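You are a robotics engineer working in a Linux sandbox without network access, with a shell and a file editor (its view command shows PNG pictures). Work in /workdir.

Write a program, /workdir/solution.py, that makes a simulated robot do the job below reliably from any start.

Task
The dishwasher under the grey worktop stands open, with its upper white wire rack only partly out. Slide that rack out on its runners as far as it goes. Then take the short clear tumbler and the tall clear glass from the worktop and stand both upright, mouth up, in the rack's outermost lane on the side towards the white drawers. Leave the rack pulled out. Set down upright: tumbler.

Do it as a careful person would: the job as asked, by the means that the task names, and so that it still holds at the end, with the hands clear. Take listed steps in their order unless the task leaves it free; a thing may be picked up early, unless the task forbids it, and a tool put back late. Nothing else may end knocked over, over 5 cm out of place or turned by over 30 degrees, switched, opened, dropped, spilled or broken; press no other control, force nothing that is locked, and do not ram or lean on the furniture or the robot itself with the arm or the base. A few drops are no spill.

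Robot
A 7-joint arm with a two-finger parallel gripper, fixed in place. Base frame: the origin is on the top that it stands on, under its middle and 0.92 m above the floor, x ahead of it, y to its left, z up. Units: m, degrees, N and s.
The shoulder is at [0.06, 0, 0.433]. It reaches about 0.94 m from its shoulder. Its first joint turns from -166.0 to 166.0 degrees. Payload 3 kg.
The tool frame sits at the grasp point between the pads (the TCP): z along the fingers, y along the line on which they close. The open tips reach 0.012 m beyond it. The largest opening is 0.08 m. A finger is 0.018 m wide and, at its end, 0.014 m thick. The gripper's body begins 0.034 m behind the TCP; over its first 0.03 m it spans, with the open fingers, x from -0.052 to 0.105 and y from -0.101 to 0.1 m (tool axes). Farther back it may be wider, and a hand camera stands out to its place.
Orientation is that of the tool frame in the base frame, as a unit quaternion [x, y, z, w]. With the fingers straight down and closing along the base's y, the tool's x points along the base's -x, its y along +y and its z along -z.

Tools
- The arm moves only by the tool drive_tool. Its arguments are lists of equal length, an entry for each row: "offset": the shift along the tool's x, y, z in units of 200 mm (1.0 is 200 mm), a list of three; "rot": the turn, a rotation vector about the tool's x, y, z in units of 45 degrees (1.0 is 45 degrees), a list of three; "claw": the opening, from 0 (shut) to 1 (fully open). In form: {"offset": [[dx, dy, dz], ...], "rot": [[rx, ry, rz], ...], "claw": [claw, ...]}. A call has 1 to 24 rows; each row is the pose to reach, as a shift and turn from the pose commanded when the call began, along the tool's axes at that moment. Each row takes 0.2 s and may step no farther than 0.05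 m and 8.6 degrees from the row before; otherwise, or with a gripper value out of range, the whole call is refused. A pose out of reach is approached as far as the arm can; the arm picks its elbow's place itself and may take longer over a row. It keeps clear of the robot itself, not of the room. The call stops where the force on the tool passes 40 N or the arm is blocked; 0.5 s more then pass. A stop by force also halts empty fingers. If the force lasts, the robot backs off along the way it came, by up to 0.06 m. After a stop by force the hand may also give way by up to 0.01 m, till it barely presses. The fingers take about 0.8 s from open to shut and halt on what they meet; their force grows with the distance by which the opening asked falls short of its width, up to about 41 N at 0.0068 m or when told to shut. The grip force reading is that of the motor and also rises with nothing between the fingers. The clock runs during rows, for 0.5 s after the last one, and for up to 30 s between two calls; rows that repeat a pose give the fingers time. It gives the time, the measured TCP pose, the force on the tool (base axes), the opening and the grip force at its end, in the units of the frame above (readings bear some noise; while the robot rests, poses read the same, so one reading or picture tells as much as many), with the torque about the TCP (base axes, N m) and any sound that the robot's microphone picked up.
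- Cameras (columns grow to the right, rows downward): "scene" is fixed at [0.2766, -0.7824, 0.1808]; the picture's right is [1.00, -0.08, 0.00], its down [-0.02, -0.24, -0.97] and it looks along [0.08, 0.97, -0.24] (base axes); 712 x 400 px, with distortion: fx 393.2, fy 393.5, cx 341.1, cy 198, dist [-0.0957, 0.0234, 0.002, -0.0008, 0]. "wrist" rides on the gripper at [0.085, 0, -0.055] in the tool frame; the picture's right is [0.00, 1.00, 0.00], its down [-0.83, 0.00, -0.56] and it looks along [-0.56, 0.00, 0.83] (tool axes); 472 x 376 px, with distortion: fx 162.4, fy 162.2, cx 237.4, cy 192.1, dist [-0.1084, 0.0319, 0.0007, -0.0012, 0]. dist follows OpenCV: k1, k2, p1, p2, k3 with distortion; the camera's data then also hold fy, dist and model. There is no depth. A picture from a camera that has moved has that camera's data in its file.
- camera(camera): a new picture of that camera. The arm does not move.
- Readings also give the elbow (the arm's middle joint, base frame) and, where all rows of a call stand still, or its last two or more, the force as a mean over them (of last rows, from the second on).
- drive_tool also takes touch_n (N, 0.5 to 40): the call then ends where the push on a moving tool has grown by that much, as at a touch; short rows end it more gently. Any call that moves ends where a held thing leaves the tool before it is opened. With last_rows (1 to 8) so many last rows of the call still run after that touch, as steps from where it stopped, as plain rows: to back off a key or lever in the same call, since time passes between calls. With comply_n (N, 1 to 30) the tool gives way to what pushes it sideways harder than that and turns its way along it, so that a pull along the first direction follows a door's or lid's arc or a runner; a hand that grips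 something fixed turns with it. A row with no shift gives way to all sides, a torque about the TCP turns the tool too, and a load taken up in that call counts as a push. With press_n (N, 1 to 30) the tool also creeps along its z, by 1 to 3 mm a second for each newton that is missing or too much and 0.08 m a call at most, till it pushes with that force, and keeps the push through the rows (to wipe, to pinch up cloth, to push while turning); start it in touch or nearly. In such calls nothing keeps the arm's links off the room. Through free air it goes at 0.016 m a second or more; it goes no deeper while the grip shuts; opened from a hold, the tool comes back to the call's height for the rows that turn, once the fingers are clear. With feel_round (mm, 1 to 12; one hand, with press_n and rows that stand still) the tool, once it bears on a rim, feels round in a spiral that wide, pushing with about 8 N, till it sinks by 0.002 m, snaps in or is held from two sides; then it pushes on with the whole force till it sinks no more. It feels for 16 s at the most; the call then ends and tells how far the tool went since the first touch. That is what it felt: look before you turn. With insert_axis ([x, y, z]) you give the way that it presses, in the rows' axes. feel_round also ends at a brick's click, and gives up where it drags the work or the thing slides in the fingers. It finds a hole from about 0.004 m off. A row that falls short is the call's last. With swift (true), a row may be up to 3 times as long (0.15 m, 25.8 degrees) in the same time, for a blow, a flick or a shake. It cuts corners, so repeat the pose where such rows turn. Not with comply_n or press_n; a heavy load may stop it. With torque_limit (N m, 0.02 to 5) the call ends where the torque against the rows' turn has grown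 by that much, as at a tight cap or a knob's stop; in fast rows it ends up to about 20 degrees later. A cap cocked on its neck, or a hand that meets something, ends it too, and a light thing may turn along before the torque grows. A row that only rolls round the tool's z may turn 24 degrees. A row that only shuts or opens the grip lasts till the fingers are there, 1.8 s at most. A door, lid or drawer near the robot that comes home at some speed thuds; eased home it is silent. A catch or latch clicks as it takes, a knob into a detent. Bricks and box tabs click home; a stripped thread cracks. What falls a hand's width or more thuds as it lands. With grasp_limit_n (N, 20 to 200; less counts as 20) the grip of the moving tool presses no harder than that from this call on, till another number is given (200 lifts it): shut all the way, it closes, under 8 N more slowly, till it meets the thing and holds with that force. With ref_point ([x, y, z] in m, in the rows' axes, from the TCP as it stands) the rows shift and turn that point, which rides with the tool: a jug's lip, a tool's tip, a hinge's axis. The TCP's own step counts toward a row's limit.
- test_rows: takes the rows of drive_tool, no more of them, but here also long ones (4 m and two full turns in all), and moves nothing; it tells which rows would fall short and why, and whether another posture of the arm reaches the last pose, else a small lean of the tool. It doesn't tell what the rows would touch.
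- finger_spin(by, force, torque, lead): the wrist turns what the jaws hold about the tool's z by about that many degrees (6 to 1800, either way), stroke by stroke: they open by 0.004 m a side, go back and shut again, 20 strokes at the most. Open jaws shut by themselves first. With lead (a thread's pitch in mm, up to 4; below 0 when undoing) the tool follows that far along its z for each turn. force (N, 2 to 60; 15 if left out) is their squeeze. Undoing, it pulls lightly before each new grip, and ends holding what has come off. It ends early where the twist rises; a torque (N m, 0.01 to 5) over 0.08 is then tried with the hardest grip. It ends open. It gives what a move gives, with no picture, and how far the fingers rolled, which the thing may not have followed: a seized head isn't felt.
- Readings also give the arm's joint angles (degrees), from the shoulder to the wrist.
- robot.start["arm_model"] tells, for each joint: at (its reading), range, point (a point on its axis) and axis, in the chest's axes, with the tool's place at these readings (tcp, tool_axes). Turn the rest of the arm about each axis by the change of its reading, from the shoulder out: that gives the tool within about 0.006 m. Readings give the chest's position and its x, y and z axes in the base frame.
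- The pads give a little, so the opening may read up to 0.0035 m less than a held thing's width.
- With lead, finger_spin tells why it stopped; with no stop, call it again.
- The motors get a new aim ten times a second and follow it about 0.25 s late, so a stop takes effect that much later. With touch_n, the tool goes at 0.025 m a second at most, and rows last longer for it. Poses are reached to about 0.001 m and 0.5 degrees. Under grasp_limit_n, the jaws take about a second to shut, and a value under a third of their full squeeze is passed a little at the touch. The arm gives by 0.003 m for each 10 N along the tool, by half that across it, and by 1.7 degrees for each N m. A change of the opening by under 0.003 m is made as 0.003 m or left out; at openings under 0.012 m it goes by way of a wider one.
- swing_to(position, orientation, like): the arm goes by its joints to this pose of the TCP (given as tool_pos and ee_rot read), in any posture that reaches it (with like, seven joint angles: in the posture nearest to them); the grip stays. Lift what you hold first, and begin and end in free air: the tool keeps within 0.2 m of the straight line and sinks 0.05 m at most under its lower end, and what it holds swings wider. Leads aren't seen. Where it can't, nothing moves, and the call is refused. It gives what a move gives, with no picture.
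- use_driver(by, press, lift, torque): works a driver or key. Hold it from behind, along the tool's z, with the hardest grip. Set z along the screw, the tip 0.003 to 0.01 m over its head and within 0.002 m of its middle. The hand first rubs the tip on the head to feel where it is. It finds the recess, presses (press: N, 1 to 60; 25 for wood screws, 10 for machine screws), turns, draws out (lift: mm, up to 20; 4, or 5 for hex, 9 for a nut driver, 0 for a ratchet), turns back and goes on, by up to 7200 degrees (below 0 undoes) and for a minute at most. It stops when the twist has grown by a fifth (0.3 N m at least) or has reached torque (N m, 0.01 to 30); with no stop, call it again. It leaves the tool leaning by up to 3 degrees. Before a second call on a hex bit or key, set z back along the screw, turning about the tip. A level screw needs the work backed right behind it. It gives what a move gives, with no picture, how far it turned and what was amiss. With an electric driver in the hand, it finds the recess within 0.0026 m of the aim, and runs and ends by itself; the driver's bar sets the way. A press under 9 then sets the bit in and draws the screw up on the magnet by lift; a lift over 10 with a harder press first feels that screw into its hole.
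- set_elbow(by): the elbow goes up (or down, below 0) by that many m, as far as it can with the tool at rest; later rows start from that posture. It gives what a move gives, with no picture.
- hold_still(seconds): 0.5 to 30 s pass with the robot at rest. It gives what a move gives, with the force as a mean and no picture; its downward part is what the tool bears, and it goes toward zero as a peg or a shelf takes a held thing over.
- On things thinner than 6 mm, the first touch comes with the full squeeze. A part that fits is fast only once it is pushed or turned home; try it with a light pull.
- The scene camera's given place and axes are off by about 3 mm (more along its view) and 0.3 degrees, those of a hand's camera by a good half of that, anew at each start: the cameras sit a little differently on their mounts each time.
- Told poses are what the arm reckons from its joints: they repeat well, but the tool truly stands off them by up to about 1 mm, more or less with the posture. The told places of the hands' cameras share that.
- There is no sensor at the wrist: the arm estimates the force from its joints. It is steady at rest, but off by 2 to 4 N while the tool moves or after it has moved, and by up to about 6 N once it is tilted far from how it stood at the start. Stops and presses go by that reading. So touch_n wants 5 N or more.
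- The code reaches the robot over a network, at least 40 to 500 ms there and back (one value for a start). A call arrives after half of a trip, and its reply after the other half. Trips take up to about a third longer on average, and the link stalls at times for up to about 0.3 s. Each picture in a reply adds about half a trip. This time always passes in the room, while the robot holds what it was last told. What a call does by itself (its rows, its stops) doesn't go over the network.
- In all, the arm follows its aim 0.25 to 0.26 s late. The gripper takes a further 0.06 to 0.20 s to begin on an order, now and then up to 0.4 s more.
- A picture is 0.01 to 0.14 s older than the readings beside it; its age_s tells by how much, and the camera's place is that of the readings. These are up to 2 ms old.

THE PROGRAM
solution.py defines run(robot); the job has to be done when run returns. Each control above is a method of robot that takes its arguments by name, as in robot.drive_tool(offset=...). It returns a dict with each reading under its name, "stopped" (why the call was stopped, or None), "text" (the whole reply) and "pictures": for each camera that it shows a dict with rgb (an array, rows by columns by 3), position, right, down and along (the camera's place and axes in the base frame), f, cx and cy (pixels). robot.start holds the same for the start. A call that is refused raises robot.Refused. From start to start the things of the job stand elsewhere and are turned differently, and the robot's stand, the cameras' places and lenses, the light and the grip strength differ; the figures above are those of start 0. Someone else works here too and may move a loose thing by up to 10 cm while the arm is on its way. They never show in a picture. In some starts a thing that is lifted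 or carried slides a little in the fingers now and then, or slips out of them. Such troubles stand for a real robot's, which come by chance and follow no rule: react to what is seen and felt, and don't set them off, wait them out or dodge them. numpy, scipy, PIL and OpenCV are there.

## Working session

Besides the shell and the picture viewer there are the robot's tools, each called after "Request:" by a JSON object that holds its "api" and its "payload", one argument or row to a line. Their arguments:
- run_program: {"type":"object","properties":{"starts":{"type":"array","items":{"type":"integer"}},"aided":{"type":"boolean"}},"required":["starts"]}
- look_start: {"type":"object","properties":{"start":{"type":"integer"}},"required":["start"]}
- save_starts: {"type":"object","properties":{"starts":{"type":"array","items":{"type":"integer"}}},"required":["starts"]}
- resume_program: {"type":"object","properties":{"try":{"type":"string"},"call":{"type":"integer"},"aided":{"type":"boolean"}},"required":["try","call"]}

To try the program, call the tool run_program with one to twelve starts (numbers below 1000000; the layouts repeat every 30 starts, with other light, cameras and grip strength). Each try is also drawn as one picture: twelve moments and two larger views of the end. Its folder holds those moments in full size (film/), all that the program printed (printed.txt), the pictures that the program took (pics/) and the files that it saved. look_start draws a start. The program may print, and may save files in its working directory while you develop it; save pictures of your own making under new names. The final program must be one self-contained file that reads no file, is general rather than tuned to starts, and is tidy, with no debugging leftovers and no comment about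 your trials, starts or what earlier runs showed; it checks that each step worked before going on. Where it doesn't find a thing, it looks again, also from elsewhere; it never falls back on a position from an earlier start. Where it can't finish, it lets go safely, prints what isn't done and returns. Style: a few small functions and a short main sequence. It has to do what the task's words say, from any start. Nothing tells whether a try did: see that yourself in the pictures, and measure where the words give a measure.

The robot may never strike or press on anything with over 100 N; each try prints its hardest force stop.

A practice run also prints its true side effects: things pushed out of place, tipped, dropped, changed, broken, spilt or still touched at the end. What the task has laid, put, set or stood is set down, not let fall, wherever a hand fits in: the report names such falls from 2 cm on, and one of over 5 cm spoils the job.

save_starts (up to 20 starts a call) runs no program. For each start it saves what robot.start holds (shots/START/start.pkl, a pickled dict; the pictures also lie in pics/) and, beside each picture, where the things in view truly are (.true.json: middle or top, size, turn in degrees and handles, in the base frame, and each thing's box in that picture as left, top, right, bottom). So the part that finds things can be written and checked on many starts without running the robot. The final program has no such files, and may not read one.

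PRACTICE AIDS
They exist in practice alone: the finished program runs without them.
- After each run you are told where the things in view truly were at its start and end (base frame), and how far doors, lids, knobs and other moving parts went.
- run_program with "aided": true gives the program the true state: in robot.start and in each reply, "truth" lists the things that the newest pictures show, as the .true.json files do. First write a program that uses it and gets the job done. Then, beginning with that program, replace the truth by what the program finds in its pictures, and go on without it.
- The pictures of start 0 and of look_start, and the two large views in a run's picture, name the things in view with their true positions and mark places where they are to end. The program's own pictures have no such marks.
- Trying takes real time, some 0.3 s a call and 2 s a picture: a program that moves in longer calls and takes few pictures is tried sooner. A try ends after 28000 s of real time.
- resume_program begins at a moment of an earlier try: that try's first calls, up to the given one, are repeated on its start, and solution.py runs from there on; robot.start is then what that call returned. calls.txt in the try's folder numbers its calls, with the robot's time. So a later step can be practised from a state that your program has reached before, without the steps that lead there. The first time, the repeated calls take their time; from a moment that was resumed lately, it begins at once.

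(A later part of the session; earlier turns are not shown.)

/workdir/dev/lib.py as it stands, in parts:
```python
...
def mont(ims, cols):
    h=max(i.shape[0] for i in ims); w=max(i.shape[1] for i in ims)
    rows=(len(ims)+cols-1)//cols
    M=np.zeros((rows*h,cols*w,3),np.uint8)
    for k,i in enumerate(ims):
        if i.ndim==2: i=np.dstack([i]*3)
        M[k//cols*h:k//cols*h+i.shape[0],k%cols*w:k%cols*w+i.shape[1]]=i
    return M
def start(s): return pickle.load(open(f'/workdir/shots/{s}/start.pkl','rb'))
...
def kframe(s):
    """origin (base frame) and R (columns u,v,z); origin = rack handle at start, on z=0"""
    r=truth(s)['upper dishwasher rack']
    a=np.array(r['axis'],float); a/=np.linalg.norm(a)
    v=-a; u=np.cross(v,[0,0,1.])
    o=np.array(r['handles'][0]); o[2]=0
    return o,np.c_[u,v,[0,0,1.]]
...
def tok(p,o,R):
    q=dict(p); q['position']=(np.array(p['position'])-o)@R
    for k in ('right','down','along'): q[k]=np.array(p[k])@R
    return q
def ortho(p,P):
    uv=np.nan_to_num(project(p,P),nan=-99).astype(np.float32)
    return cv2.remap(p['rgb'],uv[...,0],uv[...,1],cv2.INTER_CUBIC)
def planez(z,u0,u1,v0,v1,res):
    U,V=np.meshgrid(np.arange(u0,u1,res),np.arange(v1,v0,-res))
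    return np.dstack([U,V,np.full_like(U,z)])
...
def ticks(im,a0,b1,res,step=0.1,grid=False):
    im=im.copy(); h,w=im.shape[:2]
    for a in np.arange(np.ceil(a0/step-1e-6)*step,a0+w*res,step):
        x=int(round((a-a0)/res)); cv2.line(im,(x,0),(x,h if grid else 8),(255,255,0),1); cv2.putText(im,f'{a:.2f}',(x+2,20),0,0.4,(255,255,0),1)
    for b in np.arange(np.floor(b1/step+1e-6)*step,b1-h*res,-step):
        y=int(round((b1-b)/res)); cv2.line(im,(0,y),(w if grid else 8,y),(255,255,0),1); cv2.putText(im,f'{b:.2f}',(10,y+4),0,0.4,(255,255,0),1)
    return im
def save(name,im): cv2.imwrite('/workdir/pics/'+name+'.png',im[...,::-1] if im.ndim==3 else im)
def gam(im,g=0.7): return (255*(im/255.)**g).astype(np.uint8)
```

View /workdir/pics/hand.png

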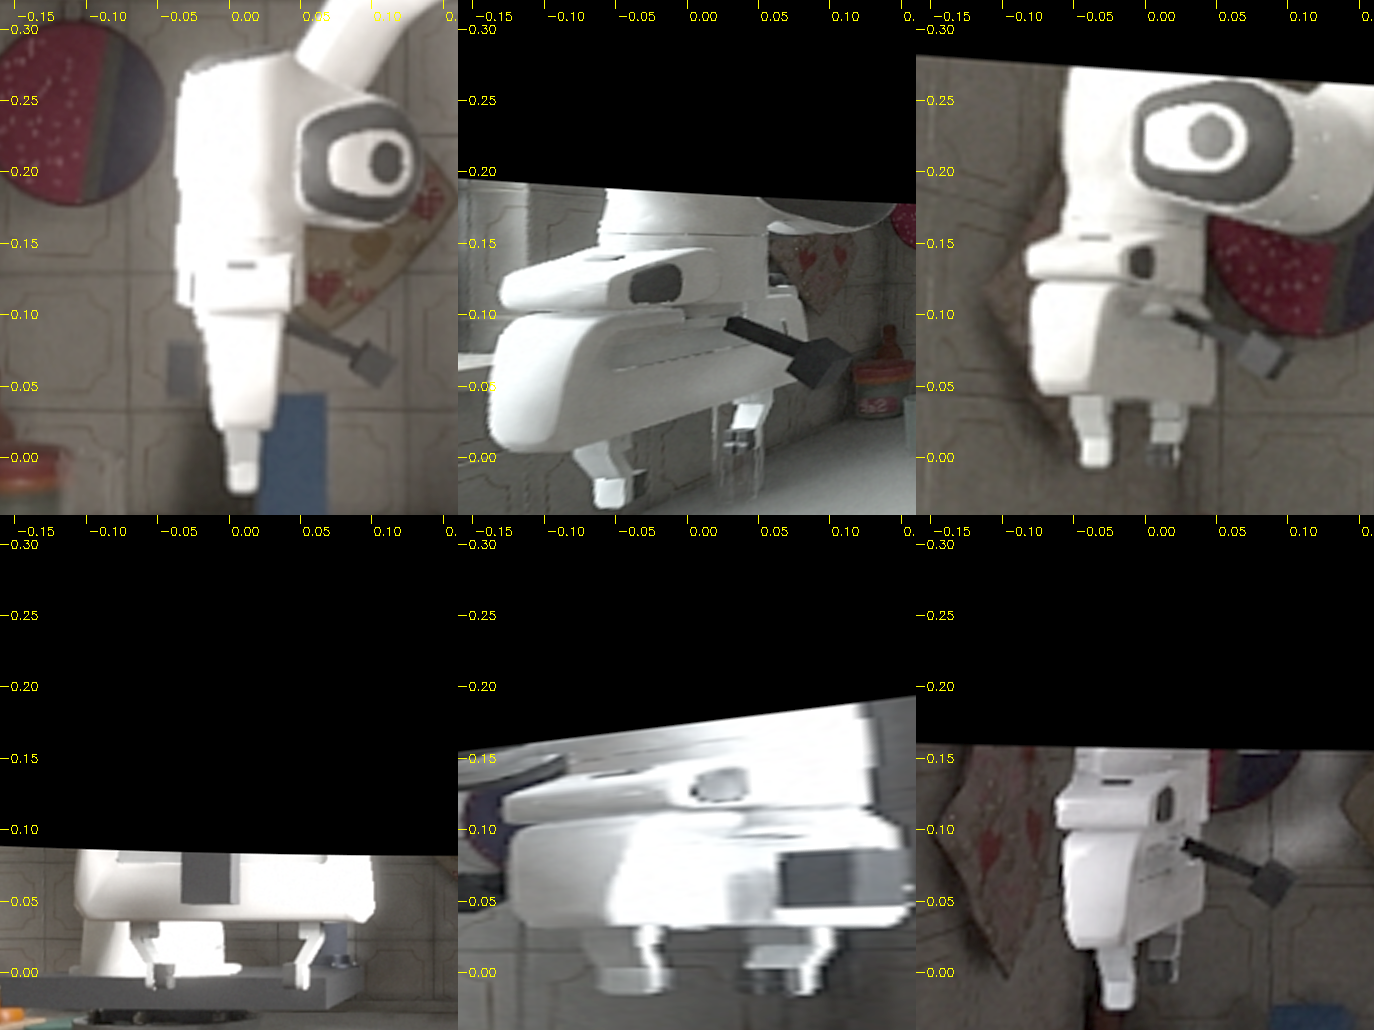

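View /workdir/pics/rackfront.png

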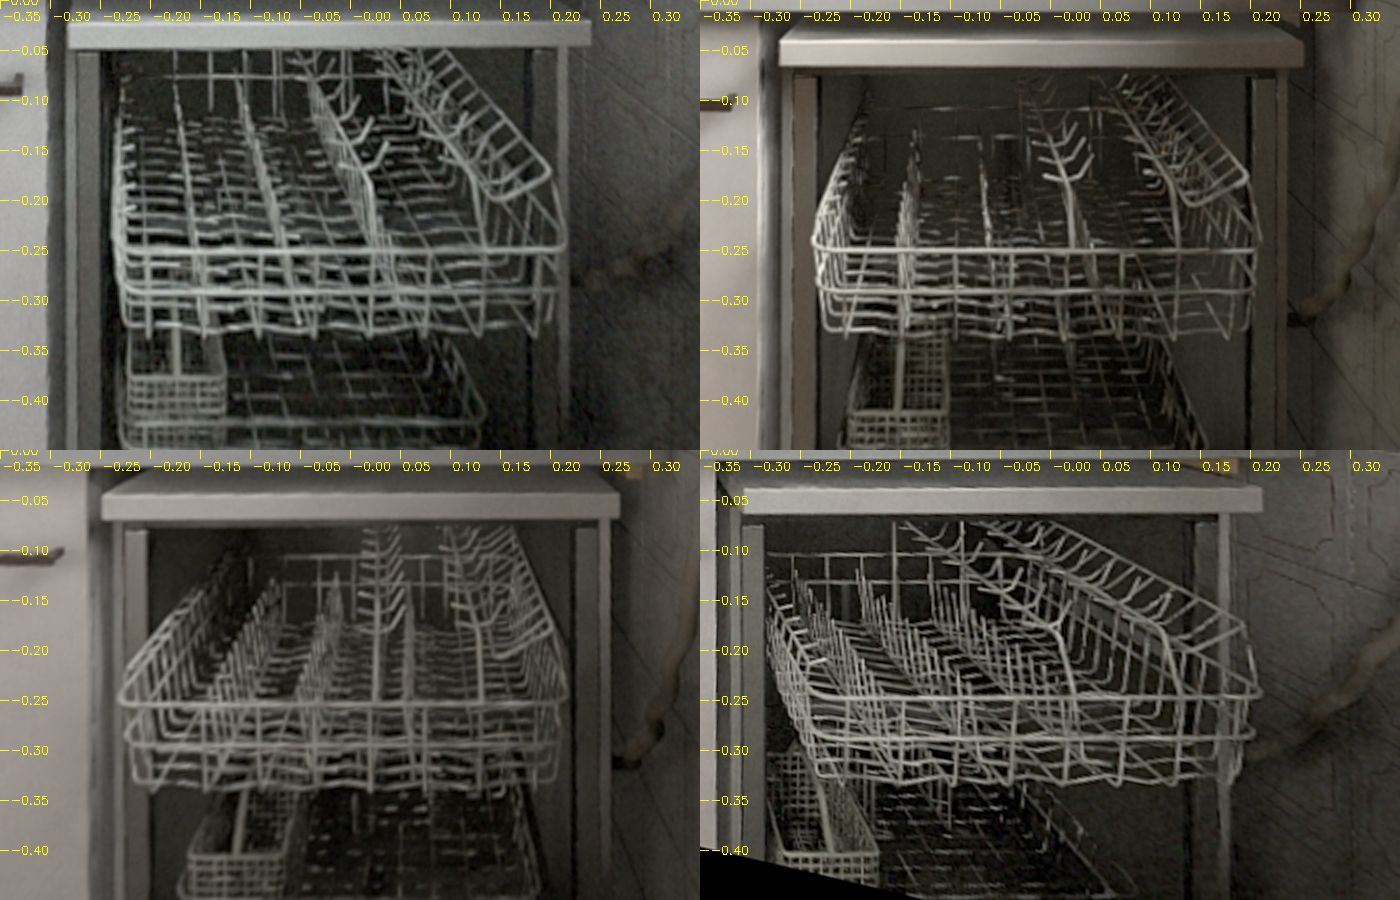

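```bash
cd /workdir/dev; cat > arm.py <<'E'
from lib import *
from scipy.spatial.transform import Rotation as Ro
from scipy.optimize import least_squares
LO=np.array([-164,-99,-164,6,-164,-33,-209.]); HI=np.array([164,99,164,174,164,179,119.])
def frames(q):
    q=np.radians([q[0],q[1],q[2],-q[3],q[4],180-q[5],q[6]+45])
    T=np.eye(4); T[:3,3]=[0.06,0,0.1]; F=[]
    for (a,d,al),t in zip([(0,.333,0),(0,0,-90),(0,.316,90),(.0825,0,90),(-.0825,.384,-90),(0,0,90),(.088,0,90)],q):
        al=np.radians(al); c,s,ca,sa=np.cos(t),np.sin(t),np.cos(al),np.sin(al)
        T=T@np.array([[c,-s,0,a],[s*ca,c*ca,-sa,-d*sa],[s*sa,c*sa,ca,d*ca],[0,0,0,1]]); F.append(T)
    E=np.eye(4); E[:3,:3]=Ro.from_euler('z',135,degrees=True).as_matrix(); E[2,3]=0.207
    F.append(T@E); return F
def seg(a,b,r,n): return [(*(np.array(a)+(np.array(b)-a)*t),r) for t in np.linspace(0,1,n)]
SPH={3:seg((0,0,-.06),(0,0,.06),.06,3)+seg((-.0825,.04,0),(-.0825,.11,0),.06,2),
 4:seg((0,0,-.26),(0,0,-.2),.057,3)+seg((0,.04,-.18),(0,.09,-.09),.035,4)+seg((0,.095,-.09),(0,.09,-.02),.03,3)+seg((0,.05,0),(0,.082,0),.052,2),
 5:seg((0,0,-.02),(0,0,.01),.05,2)+seg((.088,-.01,0),(.088,.04,0),.047,3)+[(0.045,0.015,0,.05)],
 6:[(0,0,.075,.045),(.045,.045,.08,.03),(.06,.06,.085,.025)],
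 7:seg((0,-.08,-.055),(0,.08,-.055),.024,7)+seg((0,-.075,-.085),(0,.075,-.085),.03,7)+[(.09,0,-.063,.02),(-.035,0,-.065,.025)]}
def spheres(q):
    F=frames(q); out=[]
    for k,S in SPH.items():
        S=np.array(S); out.append(np.c_[S[:,:3]@F[k][:3,:3].T+F[k][:3,3],S[:,3],np.full(len(S),k)])
    return np.vstack(out)
BOX={'top':([-2,.095,-.085],[.36,.8,0]),'cab':([-2,.11,-.9],[-.28,.8,0]),'wall':([.355,-2,-1],[1,2,2]),'valve':([.27,-.14,.03],[.36,-.06,.15]),'sill':([.29,-2,.22],[.4,.06,.28]),'back':([-2,.78,-1],[1,1,2])}
def clear(q,o,R):
    S=spheres(q); P=(S[:,:3]-o)@R; best=(9,)
    for n,(lo,hi) in BOX.items():
        d=np.linalg.norm(np.maximum(np.maximum(lo-P,P-hi),0),axis=1)-S[:,3]
        if d.min()<best[0]: best=(round(d.min(),3),n,int(S[d.argmin(),4]))
    return best
def ikstep(q,p,Rt,pref=None,it=30):
    q=np.array(q,float)
    for _ in range(it):
        F=frames(q); T=F[7]
        e=np.r_[p-T[:3,3],0.3*Ro.from_matrix(Rt@T[:3,:3].T).as_rotvec()]
        if np.abs(e).max()<1e-5: break
        J=np.array([np.r_[np.cross(f[:3,2]*s,T[:3,3]-f[:3,3]),0.3*f[:3,2]*s] for f,s in zip(F[:7],(1,1,1,-1,1,-1,1))]).T
        dq=J.T@np.linalg.solve(J@J.T+1e-5*np.eye(6),e)
        dq*=min(1,0.2/np.abs(dq).max())
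        q=np.clip(q+np.degrees(dq),LO,HI)
    return q,np.abs(e).max()
def follow(q,p,Rt,n=15):
    T=frames(q)[7]; rv=Ro.from_matrix(Rt@T[:3,:3].T).as_rotvec(); Q=[]
    for t in np.linspace(0,1,n+1)[1:]:
        q,e=ikstep(q,T[:3,3]+t*(p-T[:3,3]),Ro.from_rotvec(t*rv).as_matrix()@T[:3,:3]); Q.append((q,e))
    return Q
def tool(heading,lean=(0,0)):
    """heading: where the camera looks (deg); lean: degrees the top leans to +u,+v"""
    return (Ro.from_rotvec(np.radians([-lean[1],lean[0],0]))*Ro.from_euler('z',heading,degrees=True)).as_matrix()@np.diag([-1.,1,-1])
if __name__=='__main__':
    d=start(0); print(frames(d['arm_model']['at'])[7], d['tool_pos'])
    for s in (1,11,0,23):
      o,R=kframe(s); q0=start(s)['arm_model']['at']
      for u in (-0.17,-0.075,0.0):
       for hd in (0,-90):
        for tl in (0,15,30,45):
            q=follow(q0,o+R@[u,-.15,.2],R@tool(hd))[-1][0]
            Q=follow(q,o+R@[u,-.1,-.15],R@tool(hd,(0,-tl)));Q+=follow(Q[-1][0],o+R@[u,0,-.255],R@tool(hd,(0,-tl)))
            Q2=follow(Q[-1][0],o+R@[u,-.27,-.255],R@tool(hd,(0,-tl)))
            print(s,u,hd,tl,min(clear(q,o,R) for q,e in Q),Q[-1][0].round(),'end',Q2[-1][0].round(),round(Q2[-1][1],4))
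E
python3 arm.py
```

```text
[[-1.      0.0026 -0.0002  0.4929]
 [ 0.0026  1.      0.001   0.1522]
 [ 0.0002  0.001  -1.      0.2675]
 [ 0.      0.      0.      1.    ]] [0.4929, 0.1519, 0.2675]
1 -0.17 0 0 (np.float64(-0.052), 'top', 4) [-52.  94.   8. 113.  17. -28. -68.] end [-63.  95.  -1.  79.  10.   6. -73.] 0.0
1 -0.17 0 15 (np.float64(-0.001), 'top', 4) [-61.  91.  11. 111.  21. -10. -80.] end [-65.  96.  -1.  69.  15.  29. -79.] 0.0
1 -0.17 0 30 (np.float64(0.063), 'top', 7) [-62.  89.   9. 105.  25.  13. -86.] end [-68.  99.  -0.  48.  13.  56. -79.] 0.058
1 -0.17 0 45 (np.float64(0.083), 'top', 7) [-62.  92.   6.  95.  25.  36. -86.] end [-72.  99.  -1.   6.  15. 103. -73.] 0.319
1 -0.17 -90 0 (np.float64(-0.052), 'top', 4) [-56.  95.  12. 112.  25. -30.  11.] end [-60.  95.  -3.  79.  21.   7.   9.] 0.0
1 -0.17 -90 15 (np.float64(0.012), 'top', 4) [-60.  91.  12. 110.  32.  -9.   0.] end [-61.  97.  -5.  68.  24.  31.   6.] 0.0
1 -0.17 -90 30 (np.float64(0.064), 'top', 7) [-58.  89.   8. 104.  35.  15.  -3.] end [-67.  99.  -2.  48.  16.  57.  10.] 0.058
1 -0.17 -90 45 (np.float64(0.078), 'top', 7) [-57.  91.   3.  95.  33.  38.  -1.] end [-72.  99.  -1.   6.  15. 103.  17.] 0.319
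1 -0.075 0 0 (np.float64(-0.052), 'top', 4) [-35.  91.   4. 105.  14. -17. -49.] end [-55.  99.  -1.  66.   5.  15. -60.] 0.0
1 -0.075 0 15 (np.float64(-0.015), 'top', 4) [-49.  90.  10. 103.  16.  -1. -64.] end [-59.  99.   1.  53.  10.  38. -68.] 0.0392
1 -0.075 0 30 (np.float64(0.053), 'top', 4) [-54.  91.  12.  96.  20.  19. -73.] end [-63.  99.  -2.   6.  15.  94. -64.] 0.3188
1 -0.075 0 45 (np.float64(0.083), 'top', 7) [-57.  94.  10.  85.  22.  41. -76.] end [-66.  94.   7.  33.  10.  78. -72.] 0.2168
1 -0.075 -90 0 (np.float64(-0.052), 'top', 4) [-37.  92.   8. 104.  26. -17.  27.] end [-51.  99.  -5.  66.  18.  15.  23.] 0.0024
1 -0.075 -90 15 (np.float64(-0.006), 'top', 4) [-46.  90.  11. 101.  30.  -0.  15.] end [-56.  99.  -3.  53.  18.  38.  19.] 0.0402
1 -0.075 -90 30 (np.float64(0.06), 'top', 4) [-49.  90.   8.  95.  33.  21.   9.] end [-64.  99.  -4.   6.  17.  94.  26.] 0.3188
1 -0.075 -90 45 (np.float64(0.078), 'top', 7) [-51.  94.   6.  84.  33.  44.   9.] end [-66.  94.   8.  33.   9.  78.  18.] 0.2166
1 0.0 0 0 (np.float64(-0.052), 'top', 4) [-27.  91.   1.  96.  11.  -7. -38.] end [-50.  99.  -1.  51.   1.  24. -52.] 0.0701
1 0.0 0 15 (np.float64(-0.019), 'top', 4) [-41.  91.  10.  93.  13.   6. -54.] end [-52.  99.  -1.  32.  13.  49. -62.] 0.0884
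1 0.0 0 30 (np.float64(0.047), 'top', 4) [-48.  93.  13.  85.  18.  25. -64.] end [-57.  99.  -7.   6.  23.  81. -62.] 0.33
1 0.0 0 45 (np.float64(0.083), 'top', 7) [-52.  99.  13.  72.  20.  47. -68.] end [-62.  99.  17.  19.   2.  83. -65.] 0.2222
1 0.0 -90 0 (np.float64(-0.052), 'top', 4) [-26.  92.   3.  95.  26.  -7.  38.] end [-48.  99.  -3.  51.   7.  24.  36.] 0.0707
1 0.0 -90 15 (np.float64(-0.014), 'top', 4) [-37.  91.   8.  91.  29.   8.  25.] end [-52.  99.  -2.  32.  15.  49.  28.] 0.0882
1 0.0 -90 30 (np.float64(0.052), 'top', 4) [-42.  92.   8.  84.  32.  28.  18.] end [-57.  99.  -6.   6.  23.  81.  28.] 0.33
1 0.0 -90 45 (np.float64(0.078), 'top', 7) [-45.  98.   7.  71.  32.  50.  17.] end [-62.  99.  17.  19.   2.  83.  25.] 0.2222
11 -0.17 0 0 (np.float64(0.038), 'top', 5) [ -30.   92.   -9.  105.  151.   20. -182.] end [ -52.   97.  -15.   79.   75.   15. -125.] 0.0
11 -0.17 0 15 (np.float64(0.049), 'top', 7) [ -62.   92.    8.  101.  108.   -1. -170.] end [ -55.   97.  -19.   74.   55.   34. -107.] 0.0
11 -0.17 0 30 (np.float64(0.063), 'top', 7) [ -55.   89.   -1.  107.   64.   20. -121.] end [-66.  99. -14.  59.  32.  54. -94.] 0.0252
11 -0.17 0 45 (np.float64(0.083), 'top', 7) [ -53.   92.   -7.   99.   51.   42. -109.] end [-73.  99. -12.  41.  23.  77. -88.] 0.1653
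11 -0.17 -90 0 (np.float64(-0.052), 'top', 4) [-67.  98.   4. 119.   7. -33.  17.] end [-76.  93.  -0.  87.   1.   1.  12.] 0.0
11 -0.17 -90 15 (np.float64(0.026), 'top', 5) [-80.  95.  17. 111.  52. -18. -38.] end [-61.  95. -14.  75.  44.  31. -13.] 0.0
11 -0.17 -90 30 (np.float64(0.064), 'top', 7) [-62.  89.   3. 108.  51.  14. -24.] end [-68.  99. -13.  59.  29.  53.  -3.] 0.0221
11 -0.17 -90 45 (np.float64(0.078), 'top', 7) [-59.  91.  -4. 100.  42.  38. -15.] end [-73.  99. -12.  41.  23.  77.   2.] 0.1652
11 -0.075 0 0 (np.float64(-0.044), 'top', 5) [-65.  98.  19. 109.  35. -33. -98.] end [-55.  96.  -6.  77.  39.   9. -93.] 0.0
11 -0.075 0 15 (np.float64(0.018), 'top', 5) [ -59.   92.   15.  105.   59.   -8. -116.] end [-52.  98. -14.  67.  44.  35. -93.] 0.0
11 -0.075 0 30 (np.float64(0.063), 'top', 7) [ -49.   88.    3.  102.   54.   21. -105.] end [-65.  99.  -5.  48.  21.  57. -81.] 0.0557
11 -0.075 0 45 (np.float64(0.083), 'top', 7) [-49.  91.  -3.  94.  47.  43. -98.] end [-72.  99.  -2.   6.  15. 103. -74.] 0.3189
11 -0.075 -90 0 (np.float64(-0.044), 'top', 5) [-63.  98.  18. 110.  34. -33.  -5.] end [-56.  95.  -5.  77.  36.   9.  -1.] 0.0
11 -0.075 -90 15 (np.float64(0.014), 'top', 5) [-60.  92.  14. 108.  48.  -9. -16.] end [-56.  97. -11.  68.  37.  33.   0.] 0.0
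11 -0.075 -90 30 (np.float64(0.064), 'top', 7) [-53.  89.   5. 103.  48.  18. -11.] end [-66.  99.  -5.  48.  20.  57.   9.] 0.0553
11 -0.075 -90 45 (np.float64(0.078), 'top', 7) [-52.  91.  -1.  94.  42.  41.  -6.] end [-72.  99.  -2.   6.  15. 103.  16.] 0.3189
11 0.0 0 0 (np.float64(-0.052), 'top', 4) [-45.  94.  13. 104.  38. -22. -82.] end [-48.  99.  -8.  69.  33.  15. -79.] 0.0
11 0.0 0 15 (np.float64(0.013), 'top', 4) [-47.  90.  11. 102.  46.  -1. -92.] end [-53.  99.  -8.  57.  29.  38. -78.] 0.0228
11 0.0 0 30 (np.float64(0.063), 'top', 7) [-45.  89.   5.  96.  46.  23. -91.] end [-62.  99.  -2.  33.  17.  64. -73.] 0.076
11 0.0 0 45 (np.float64(0.083), 'top', 7) [-47.  93.   1.  86.  42.  45. -88.] end [-66.  99.  -4.   6.  22.  94. -71.] 0.3223
11 0.0 -90 0 (np.float64(-0.052), 'top', 4) [-45.  94.  13. 104.  37. -22.  10.] end [-49.  98.  -8.  69.  31.  15.  12.] 0.0
11 0.0 -90 15 (np.float64(0.012), 'top', 4) [-47.  90.  11. 102.  45.  -1.  -1.] end [-53.  99.  -8.  57.  29.  37.  12.] 0.0224
11 0.0 -90 30 (np.float64(0.064), 'top', 7) [-46.  89.   5.  97.  45.  22.  -0.] end [-62.  99.  -2.  33.  17.  64.  17.] 0.0759
11 0.0 -90 45 (np.float64(0.078), 'top', 7) [-47.  93.   1.  86.  41.  45.   2.] end [-66.  99.  -4.   6.  22.  94.  19.] 0.3223
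0 -0.17 0 0 (np.float64(-0.052), 'top', 4) [-15.  96.  10. 114.  19. -31. -78.] end [-21.  94.  -1.  80.  15.   5. -80.] 0.0
0 -0.17 0 15 (np.float64(0.008), 'top', 4) [-21.  91.  11. 113.  24. -11. -88.] end [-21.  96.  -3.  70.  19.  29. -84.] 0.0
0 -0.17 0 30 (np.float64(0.063), 'top', 7) [-19.  89.   8. 107.  28.  13. -91.] end [-25.  99.  -2.  49.  14.  56. -81.] 0.05
0 -0.17 0 45 (np.float64(0.083), 'top', 7) [-19.  91.   4.  97.  27.  36. -90.] end [-30.  99.  -1.   6.  12. 104. -76.] 0.3179
0 -0.17 -90 0 (np.float64(-0.052), 'top', 4) [-16.  96.  10. 114.  19. -31.  12.] end [-20.  94.  -1.  80.  16.   5.   9.] 0.0
0 -0.17 -90 15 (np.float64(0.009), 'top', 4) [-21.  91.  11. 113.  25. -11.   2.] end [-21.  96.  -3.  70.  19.  29.   6.] 0.0
0 -0.17 -90 30 (np.float64(0.064), 'top', 7) [-19.  89.   7. 107.  29.  13.  -2.] end [-25.  99.  -2.  49.  14.  56.   8.] 0.0501
0 -0.17 -90 45 (np.float64(0.078), 'top', 7) [-18.  91.   4.  97.  27.  36.  -0.] end [-30.  99.  -1.   6.  12. 104.  14.] 0.3179
0 -0.075 0 0 (np.float64(-0.052), 'top', 4) [  5.  92.   5. 108.  14. -20. -53.] end [-14.  98.  -1.  70.   5.  12. -63.] 0.0
0 -0.075 0 15 (np.float64(-0.013), 'top', 4) [ -8.  90.  10. 106.  15.  -4. -67.] end [-17.  99.   1.  57.   9.  36. -71.] 0.0223
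0 -0.075 0 30 (np.float64(0.055), 'top', 4) [-13.  90.  11.  99.  19.  17. -75.] end [-19.  99.  -1.  32.  15.  64. -73.] 0.0829
0 -0.075 0 45 (np.float64(0.083), 'top', 7) [-15.  93.   9.  88.  21.  40. -78.] end [-21.  99.  -2.   6.  18.  93. -72.] 0.3218
0 -0.075 -90 0 (np.float64(-0.052), 'top', 4) [  3.  92.   6. 107.  18. -21.  31.] end [-12.  98.  -2.  70.  10.  13.  24.] 0.0
0 -0.075 -90 15 (np.float64(-0.009), 'top', 4) [ -8.  90.  11. 105.  21.  -3.  18.] end [-16.  99.  -1.  57.  13.  36.  17.] 0.0227
0 -0.075 -90 30 (np.float64(0.058), 'top', 4) [-11.  90.  10.  99.  25.  18.  11.] end [-18.  99.  -1.  31.  16.  65.  17.] 0.0847
0 -0.075 -90 45 (np.float64(0.078), 'top', 7) [-12.  93.   8.  88.  25.  41.   9.] end [-21.  99.  -2.   6.  19.  93.  18.] 0.3218
0 0.0 0 0 (np.float64(-0.052), 'top', 4) [ 14.  91.   2. 100.   9. -11. -39.] end [ -9.  99.  -0.  56.   0.  21. -54.] 0.0427
0 0.0 0 15 (np.float64(-0.018), 'top', 4) [ -1.  90.  10.  97.  10.   3. -55.] end [-11.  99.   2.  48.  10.  41. -65.] 0.1326
0 0.0 0 30 (np.float64(0.048), 'top', 4) [ -8.  92.  13.  90.  15.  23. -65.] end [-16.  99. -10.   6.  25.  85. -63.] 0.3252
0 0.0 0 45 (np.float64(0.083), 'top', 7) [-11.  97.  13.  77.  17.  45. -70.] end [-20.  99.  14.  23.   3.  82. -68.] 0.2031
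0 0.0 -90 0 (np.float64(-0.052), 'top', 4) [ 14.  91.   3. 100.  17. -11.  43.] end [-7. 99. -2. 56.  6. 21. 33.] 0.0433
0 0.0 -90 15 (np.float64(-0.016), 'top', 4) [ 1. 90. 10. 96. 19.  4. 28.] end [-11.  99.   0.  48.  12.  41.  24.] 0.1329
0 0.0 -90 30 (np.float64(0.051), 'top', 4) [-5. 91. 11. 89. 23. 24. 20.] end [-16.  99. -10.   6.  25.  85.  27.] 0.3252
0 0.0 -90 45 (np.float64(0.078), 'top', 7) [-7. 96. 10. 77. 24. 46. 17.] end [-20.  99.  14.  23.   3.  82.  22.] 0.2031
23 -0.17 0 0 (np.float64(-0.052), 'top', 4) [ -7.  99.   1. 121.   1. -33. -53.] end [-29.  92.  -1.  93. -13.  -5. -62.] 0.0
23 -0.17 0 15 (np.float64(-0.004), 'top', 4) [-25.  94.   8. 120.   8. -20. -77.] end [-31.  91.   2.  87.   4.  17. -80.] 0.0
23 -0.17 0 30 (np.float64(0.063), 'top', 7) [-29.  91.   8. 115.  13.   2. -85.] end [-31.  95.   1.  72.   9.  42. -84.] 0.0
23 -0.17 0 45 (np.float64(0.083), 'top', 7) [-28.  92.   6. 107.  16.  26. -88.] end [-32.  99.   1.  48.   9.  71. -84.] 0.0656
23 -0.17 -90 0 (np.float64(-0.052), 'top', 4) [ -7.  99.   1. 121.   1. -33.  37.] end [-29.  92.  -1.  93. -13.  -5.  29.] 0.0
23 -0.17 -90 15 (np.float64(-0.011), 'top', 4) [-24.  94.   6. 120.   1. -20.  21.] end [-34.  91.   4.  87.  -3.  17.  14.] 0.0
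23 -0.17 -90 30 (np.float64(0.059), 'top', 4) [-30.  92.   8. 116.   6.   2.  11.] end [-34.  95.   4.  72.   3.  42.   9.] 0.0
23 -0.17 -90 45 (np.float64(0.078), 'top', 7) [-31.  92.   7. 107.  10.  25.   6.] end [-33.  99.   1.  48.   8.  71.   7.] 0.0653
23 -0.075 0 0 (np.float64(-0.052), 'top', 4) [  9.  94.   1. 115.   2. -30. -38.] end [-20.  93.   0.  86. -14.   1. -51.] 0.0
23 -0.075 0 15 (np.float64(-0.018), 'top', 4) [-11.  92.   8. 114.  -1. -14. -55.] end [-27.  93.   7.  79.  -6.  22. -66.] 0.0
23 -0.075 0 30 (np.float64(0.049), 'top', 4) [-21.  91.  12. 109.   5.   6. -68.] end [-27.  99.   8.  62.   2.  47. -73.] 0.0025
23 -0.075 0 45 (np.float64(0.083), 'top', 7) [-24.  93.  13. 100.  10.  29. -76.] end [-23.  99.   1.  33.  15.  77. -77.] 0.0833
23 -0.075 -90 0 (np.float64(-0.052), 'top', 4) [ 10.  94.   0. 115.   0. -30.  54.] end [-20.  93.   0.  86. -17.   1.  41.] 0.0
23 -0.075 -90 15 (np.float64(-0.019), 'top', 4) [-11.  92.   8. 114.  -3. -14.  38.] end [-28.  94.   8.  79.  -8.  22.  26.] 0.0
23 -0.075 -90 30 (np.float64(0.048), 'top', 4) [-22.  92.  12. 110.   2.   6.  24.] end [-28.  99.   9.  62.   1.  47.  17.] 0.0037
23 -0.075 -90 45 (np.float64(0.078), 'top', 7) [-25.  93.  13. 100.   8.  28.  16.] end [-24.  99.   1.  33.  14.  77.  13.] 0.0833
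23 0.0 0 0 (np.float64(-0.052), 'top', 4) [ 18.  92.  -1. 109.  -3. -21. -24.] end [-15.  95.   2.  77. -18.   8. -43.] 0.0
23 0.0 0 15 (np.float64(-0.019), 'top', 4) [ -4.  91.   9. 107.  -5.  -7. -43.] end [-22.  98.  10.  68.  -9.  28. -58.] 0.0
23 0.0 0 30 (np.float64(0.044), 'top', 4) [-16.  92.  15. 102.   0.  12. -58.] end [-18.  99.   6.  49.   9.  54. -70.] 0.0596
23 0.0 0 45 (np.float64(0.083), 'top', 7) [-20.  96.  17.  92.   6.  33. -67.] end [-18.  99.  -1.   6.  20. 102. -66.] 0.3249
23 0.0 -90 0 (np.float64(-0.052), 'top', 4) [ 18.  92.  -1. 109.  -3. -21.  65.] end [-15.  95.   2.  77. -17.   8.  47.] 0.0
23 0.0 -90 15 (np.float64(-0.019), 'top', 4) [ -4.  91.   9. 107.  -5.  -7.  46.] end [-22.  98.  10.  68.  -8.  28.  31.] 0.0
23 0.0 -90 30 (np.float64(0.044), 'top', 4) [-16.  92.  15. 102.   1.  12.  31.] end [-18.  99.   6.  49.  10.  54.  20.] 0.0596
23 0.0 -90 45 (np.float64(0.078), 'top', 7) [-20.  96.  17.  92.   7.  33.  23.] end [-18.  99.  -1.   6.  20. 102.  24.] 0.3249
```

```bash
cd /workdir; cat > dev/head.py <<'E'
import pickle, time
import numpy as np
from scipy.spatial.transform import Rotation as Ro
np.set_printoptions(precision=4, suppress=True, linewidth=200)

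def tool(heading, lean=(0, 0)):
    return (Ro.from_rotvec(np.radians([-lean[1], lean[0], 0])) * Ro.from_euler('z', heading, degrees=True)).as_matrix() @ np.diag([-1., 1, -1])

class Arm:
    def __init__(s, robot, o=None, K=None):
        s.robot, s.last, s.claw = robot, robot.start, 1.0
        s.log = []
        if o is None:
            T = {t['name']: t for t in robot.start['truth']}
            r = T['upper dishwasher rack']
            a = np.array(r['axis'], float); a /= np.linalg.norm(a)
            o = np.array(r['handles'][0]) - a * (r['now'] - 0.18); o[2] = 0
            K = np.c_[np.cross(-a, [0, 0, 1.]), -a, [0, 0, 1.]]
        s.o, s.K = o, K
    def pose(s):
        return (np.array(s.last['tool_pos']) - s.o) @ s.K, s.K.T @ Ro.from_quat(s.last['ee_rot']).as_matrix()
    def show(s, tag=''):
        l = s.last
        print(tag, 't', l['time_s'], 'p', s.pose()[0], 'F', (np.array(l['wrist_force']) @ s.K).round(1), 'w', l['grip_width'], l['gripper_force'], 'q', np.round(l['joint angles']).astype(int), l['stopped'] or '', [x for x in l['text'].split('\n') if 'sound' in x.lower() or 'heard' in x.lower()] or '')
    def go(s, p=None, R=None, claw=None, step=0.04, turn=7, hold=0, tag='', **kw):
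        p0, R0 = s.pose()
        p = p0 if p is None else np.array(p, float); R = R0 if R is None else R
        if claw is not None: s.claw = claw
        d = R0.T @ (p - p0); rv = Ro.from_matrix(R0.T @ R).as_rotvec(degrees=True)
        n = max(1, int(np.ceil(max(np.linalg.norm(d) / step, np.linalg.norm(rv) / turn))))
        ts = list(np.arange(1, n + 1) / n) + [1] * hold
        more = len(ts) > 24
        ts = ts[:24]
        s.last = s.robot.drive_tool(offset=[list(d * t / .2) for t in ts], rot=[list(rv * t / 45) for t in ts], claw=[s.claw] * len(ts), **kw)
        s.show(tag)
        if more and not s.last['stopped']: return s.go(p, R, None, step, turn, hold, tag, **kw)
        return s.last
    def look(s, cam='wrist', tag=''):
        r = s.robot.camera(camera=cam)
        s.log.append(dict(tag=tag, cam=cam, pic=dict(r['pictures'][cam]), truth=r.get('truth'), pose=s.pose(), o=s.o, K=s.K, w=s.last['grip_width']))
        pickle.dump(s.log, open('log.pkl', 'wb'))
        return r
E
cat dev/head.py > solution.py; cat >> solution.py <<'E'

def run(robot):
    a = Arm(robot)
    p, R = a.pose()
    a.go([p[0], p[1], 0.3], R)
    print(a.last['text'], list(a.last.keys()), list(a.last['pictures'].keys()))
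    a.go([-0.05, -0.15, 0.25], tool(0)); a.look()
    a.go([-0.05, -0.12, 0.0], tool(0, (0, -15))); a.look()
    a.go([-0.125, -0.08, -0.12], tool(0, (0, -30))); a.look()
    a.go([-0.125, -0.03, -0.2], tool(0, (0, -30)), claw=0.5); a.look(); a.look('scene')
    a.go([-0.125, 0.002, -0.255], tool(0, (0, -30)), touch_n=8); a.look(); a.look('scene')
    a.go(claw=0.0, hold=4, grasp_limit_n=20); a.look()
    for v, tl in ((-0.05, 30), (-0.1, 25), (-0.15, 15), (-0.2, 5), (-0.24, 0)):
        a.go([-0.125, v, -0.255], tool(0, (0, -tl)), step=0.01, turn=2)
    a.go([-0.125, -0.28, -0.255], tool(0), touch_n=10); a.look(); a.look('scene')
    print(a.last['text'])
    a.go(claw=0.5, hold=3)
    p, R = a.pose()
    a.go(p + [0, 0, 0.08], R); a.look()
    for p, hd in (([-0.19, -0.18, -0.17], 0), ([-0.19, -0.08, -0.15], 0), ([-0.10, -0.15, -0.08], 0), ([-0.19, -0.15, -0.1], -90), ([-0.19, -0.15, -0.1], -45)):
        a.go(p, tool(hd), claw=1); a.look()
    a.look('scene')
E
```

```text
(no output)
```

Request:
{"api": "run_program", "payload": {
  "starts": [4],
  "aided": true
}}

```text
start 4: the program ran to its end; ended at 41 s after 37 calls; force stops 1, the hardest at 40 N; side effects: none; picture: runs/004_start4/film.png
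truly, at the start (base frame, m): upper dishwasher rack middle [0.442, 0.028, -0.32], slid to 0.18 (shut 0.0, open 0.44); plain tumbler middle [0.531, 0.077, 0.05], turned 59.0 degrees; upper rack glass lane top [0.252, 0.03, -0.346], turned 0.0 degrees; tall glass middle [0.505, 0.264, 0.075], turned 4.0 degrees; blue slotted block middle [0.602, 0.393, 0.093], turned 3.0 degrees; beige pot holder middle [0.396, 0.588, 0.387], turned 0.0 degrees; pink pot holder pad middle [0.785, 0.355, 0.375], its own corners [[0.796, 0.491, 0.376], [0.784, 0.349, 0.239], [0.795, 0.222, 0.373], [0.787, 0.356, 0.516]], 10% lying open; salt pot lid middle [0.734, 0.495, 0.1], turned 0.0 degrees
truly, at the end (base frame, m): upper dishwasher rack middle [0.442, -0.232, -0.32], slid to 0.44 (shut 0.0, open 0.44); plain tumbler middle [0.531, 0.077, 0.05], turned 59.0 degrees; upper rack glass lane top [0.252, -0.23, -0.346], turned 0.0 degrees; tall glass middle [0.505, 0.264, 0.075], turned 4.0 degrees; upper spray arm middle [0.443, -0.23, -0.378], turned to -0.0 degrees (shut 0.0, open 360.0)
truly, parts that move: upper dishwasher rack slides from 0 (shut) to 440 (open) mm: 180 at the start, 180 to 440 on the way, 440 at the end; dishwasher water valve turns from 0 (shut) to 180 (open) degrees: 180 at the start, 180 to 180 on the way, 180 at the end; upper spray arm turns from 0 (shut) to 360 (open) degrees: 0 at the start, 0 to 0 on the way, -0 at the end; detergent flap turns from 0 (shut) to 100 (open) degrees: -0 at the start, -0 to -0 on the way, -0 at the end; dishwasher door turns from 0 (shut) to 88 (open) degrees: 49 at the start, 49 to 49 on the way, 49 at the end; bottle pull-out drawer slides from 0 (shut) to 420 (open) mm: 0 at the start, 0 to 0 on the way, 0 at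 the end
.2  0.6] w 0.0799 0.1 q [-39  67  -8 113  54  36 -98]  
 t 9.9 p [-0.1256 -0.0293 -0.2007] F [-0.5  1.2 -0.6] w 0.0401 0.0 q [ -40   79   -2  105   58   29 -100]  
 t 13.3 p [-0.1257  0.002  -0.2542] F [-0.8 -1.  -0.9] w 0.0401 0.1 q [ -40   88    0   98   60   26 -101]  
 t 16.3 p [-0.1254  0.0001 -0.2541] F [ 0.  -2.6 -0.7] w 0.0142 20.4 q [ -40   88    0   98   60   26 -101]  
 t 18.2 p [-0.1254 -0.0422 -0.2541] F [-2.3 14.4 12.7] w 0.0144 20.8 q [-41  89  -4  93  56  32 -98]  
 t 20.6 p [-0.1253 -0.1012 -0.2532] F [-5.1 15.5 19.9] w 0.0125 17.2 q [-42  90  -7  88  54  32 -96]  
 t 22.4 p [-0.1251 -0.1506 -0.2539] F [-3.4 14.  17.6] w 0.0098 16.9 q [-41  91  -8  86  57  22 -98]  
 t 23.9 p [-0.1244 -0.2006 -0.2554] F [-3.1 13.3 16.7] w 0.0074 19.0 q [-42  94  -9  81  58  15 -99]  
 t 25.8 p [-0.1244 -0.2405 -0.2553] F [-2.8 12.7 16. ] w 0.006 17.0 q [-42  97 -11  75  56  14 -96]  
 t 27.4 p [-0.1247 -0.2569 -0.2553] F [ 0.6 -0.5 -0.9] w 0.006 16.7 q [-44  98 -12  73  52  15 -93] stopped in row 1: the force on the tool passed its limit at 40 N (the readings are from after the stop); the commanded pose is now the measured one 
time_s: 27.4
tool_pos: [0.3193, -0.4589, -0.2553]
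ee_rot: [0.0, 1.0, 0.001, 0.0]
wrist_force: [0.6, -0.5, -0.9]
wrist_torque: [-0.13, -0.23, 0.25]
grip_width: 0.006
gripper_force: 16.7
joint angles: [-43.8, 97.8, -11.6, 72.8, 51.5, 14.9, -92.8]
elbow: [0.2672, -0.2212, 0.31]
joints allow a turn about the tool's z of: [210.0, -180.0]
chest position: [0.0001, 0.0, 0.4329]
chest axes: [[1.0, 0.0, 0.0], [0.0, 1.0, 0.0], [0.0, 0.0, 1.0]]
stops so far: 1, the hardest at 40 N
stopped in row 1: the force on the tool passed its limit at 40 N (the readings are from after the stop); the commanded pose is now the measured one
 t 29.4 p [-0.1247 -0.2569 -0.2553] F [-0.1 -0.2 -0.8] w 0.0401 0.1 q [-44  98 -12  73  52  15 -93]  
 t 30.6 p [-0.125  -0.2569 -0.1763] F [-1.5 -0.2 -0.6] w 0.0401 0.0 q [-44  82 -10  91  53  12 -98]  
 t 32.1 p [-0.1892 -0.1804 -0.1692] F [-1.1 -0.3 -1.1] w 0.0799 0.0 q [ -61   77    7  107   57   -8 -116]  
 t 33.5 p [-0.1903 -0.0802 -0.1495] F [ 0.9 -1.2 -1.1] w 0.0799 0.0 q [ -75   79   22  122   49  -30 -115]  
 t 35.2 p [-0.1001 -0.1496 -0.0797] F [-3.   0.2  0.6] w 0.0799 0.0 q [ -39   62   -2  118   64    2 -104]  
 t 38.8 p [-0.19   -0.1502 -0.1006] F [0.5 0.3 0.2] w 0.0799 0.1 q [-49  65   0 114  98   0 -57]  
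 t 40.9 p [-0.1901 -0.1507 -0.1001] F [-0.3 -2.1  1.5] w 0.0799 0.1 q [-41  65  -6 116  98   6 -97]
```

View /workdir/runs/004_start4/film.png

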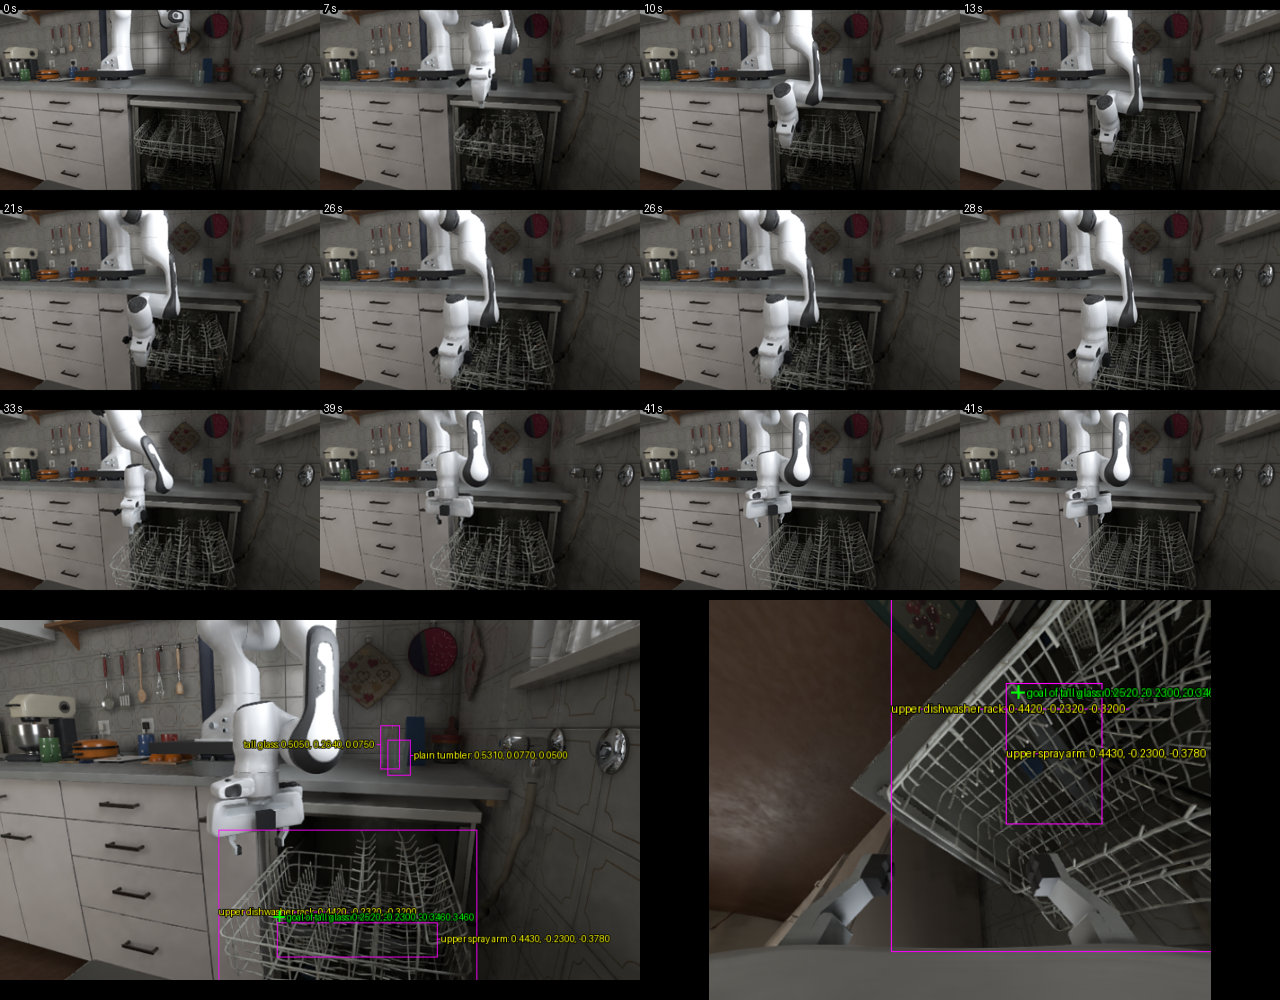

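```bash
cd /workdir/runs/004_start4; ls . pics film; head -30 printed.txt | cut -c1-300; head -12 calls.txt | cut -c1-200
```

```text
.:
calls.txt
film
film.png
log.pkl
pics
printed.txt
solution.py

film:
00_0s.png
01_7s.png
02_10s.png
03_13s.png
04_21s.png
05_26s.png
06_26s.png
07_28s.png
08_33s.png
09_39s.png
10_41s.png
11_41s.png

pics:
000_scene.json
000_scene.png
000_wrist.json
000_wrist.png
003_wrist.json
003_wrist.png
006_wrist.json
006_wrist.png
008_wrist.json
008_wrist.png
010_wrist.json
010_wrist.png
011_scene.json
011_scene.png
013_wrist.json
013_wrist.png
014_scene.json
014_scene.png
016_wrist.json
016_wrist.png
025_wrist.json
025_wrist.png
026_scene.json
026_scene.png
029_wrist.json
029_wrist.png
031_wrist.json
031_wrist.png
034_wrist.json
034_wrist.png
036_wrist.json
036_wrist.png
039_wrist.json
039_wrist.png
041_wrist.json
041_wrist.png
042_scene.json
042_scene.png
 t 1.0 p [-0.0259  0.447   0.3002] F [-0.1 -1.3 -2.5] w 0.0799 0.1 q [ 33  -7   1 149   0  38  34]  
time_s: 1.0
tool_pos: [0.4181, 0.245, 0.3002]
ee_rot: [0.0, 1.0, 0.0, 0.0]
wrist_force: [-0.1, -1.3, -2.5]
wrist_torque: [0.16, -0.07, 0.01]
grip_width: 0.0799
gripper_force: 0.1
joint angles: [33.4, -7.2, 1.0, 148.8, 0.2, 38.4, 34.3]
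elbow: [0.095, 0.024, 0.7569]
joints allow a turn about the tool's z of: [80.0, -240.0]
chest position: [0.0001, 0.0, 0.4329]
chest axes: [[1.0, 0.0, 0.0], [0.0, 1.0, 0.0], [0.0, 0.0, 1.0]] ['stopped', 'text', 'time_s', 'tool_pos', 'ee_rot', 'wrist_force', 'wrist_torque', 'grip_width', 'gripper_force', 'joint angles', 'elbow', "joints allow a turn about the tool's z of", 'chest position', 'chest axes', 'truth', 'pictures']
 t 4.7 p [-0.0506 -0.1495  0.2491] F [-2.   1.   0.3] w 0.0799 0.0 q [  0  10 -45 140  14  33 -56]  
 t 7.0 p [-0.0493 -0.1202  0.0004] F [-2.9  0.6 -0.2] w 0.0799 0.1 q [-27  49 -14 122  51  30 -86]  
 t 8.5 p [-0.1244 -0.0808 -0.1197] F [-0.2  1.2  0.6] w 0.0799 0.1 q [-39  67  -8 113  54  36 -98]  
 t 9.9 p [-0.1256 -0.0293 -0.2007] F [-0.5  1.2 -0.6] w 0.0401 0.0 q [ -40   79   -2  105   58   29 -100]  
 t 13.3 p [-0.1257  0.002  -0.2542] F [-0.8 -1.  -0.9] w 0.0401 0.1 q [ -40   88    0   98   60   26 -101]  
 t 16.3 p [-0.1254  0.0001 -0.2541] F [ 0.  -2.6 -0.7] w 0.0142 20.4 q [ -40   88    0   98   60   26 -101]  
 t 18.2 p [-0.1254 -0.0422 -0.2541] F [-2.3 14.4 12.7] w 0.0144 20.8 q [-41  89  -4  93  56  32 -98]  
 t 20.6 p [-0.1253 -0.1012 -0.2532] F [-5.1 15.5 19.9] w 0.0125 17.2 q [-42  90  -7  88  54  32 -96]  
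 t 22.4 p [-0.1251 -0.1506 -0.2539] F [-3.4 14.  17.6] w 0.0098 16.9 q [-41  91  -8  86  57  22 -98]  
 t 23.9 p [-0.1244 -0.2006 -0.2554] F [-3.1 13.3 16.7] w 0.0074 19.0 q [-42  94  -9  81  58  15 -99]  
 t 25.8 p [-0.1244 -0.2405 -0.2553] F [-2.8 12.7 16. ] w 0.006 17.0 q [-42  97 -11  75  56  14 -96]  
 t 27.4 p [-0.1247 -0.2569 -0.2553] F [ 0.6 -0.5 -0.9] w 0.006 16.7 q [-44  98 -12  73  52  15 -93] stopped in row 1: the force on the tool passed its limit at 40 N (the readings are from after the stop); the commanded pose is now the measured one 
time_s: 27.4
tool_pos: [0.3193, -0.4589, -0.2553]
ee_rot: [0.0, 1.0, 0.001, 0.0]
wrist_force: [0.6, -0.5, -0.9]
wrist_torque: [-0.13, -0.23, 0.25]
1 1.0 s drive_tool
2 4.7 s drive_tool
3 4.8 s camera
4 7.0 s drive_tool
5 7.1 s camera
6 8.5 s drive_tool
7 8.6 s camera
8 9.9 s drive_tool
9 10.0 s camera
10 10.1 s camera
11 13.3 s drive_tool
12 13.4 s camera
```

```bash
cd /workdir/dev; cat >> lib.py <<'E'
def runlog(name):
    L=pickle.load(open(glob.glob(f'/workdir/runs/{name}*/log.pkl')[0],'rb'))
    for e in L: e['k']=tok(e['pic'],e['o'],e['K'])
    return L
E
cat > k3.py <<'E'
from lib import *
L=[e for e in runlog('004') if e['cam']=='wrist']
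save('a',mont([gam(e['pic']['rgb']) for e in L[:12]],4))
ims=[]
for i,z in ((1,-0.25),(8,-0.25),(10,-0.25),(8,-0.335),(10,-0.335),(11,-0.335)):
    ims.append(ticks(gam(ortho(L[i]['k'],planez(z,-0.3,0.25,-0.3,0.15,0.001))),-0.3,0.15,0.001,0.05))
save('b',mont(ims,3))
E
python3 k3.py
```

```text
(no output)
```

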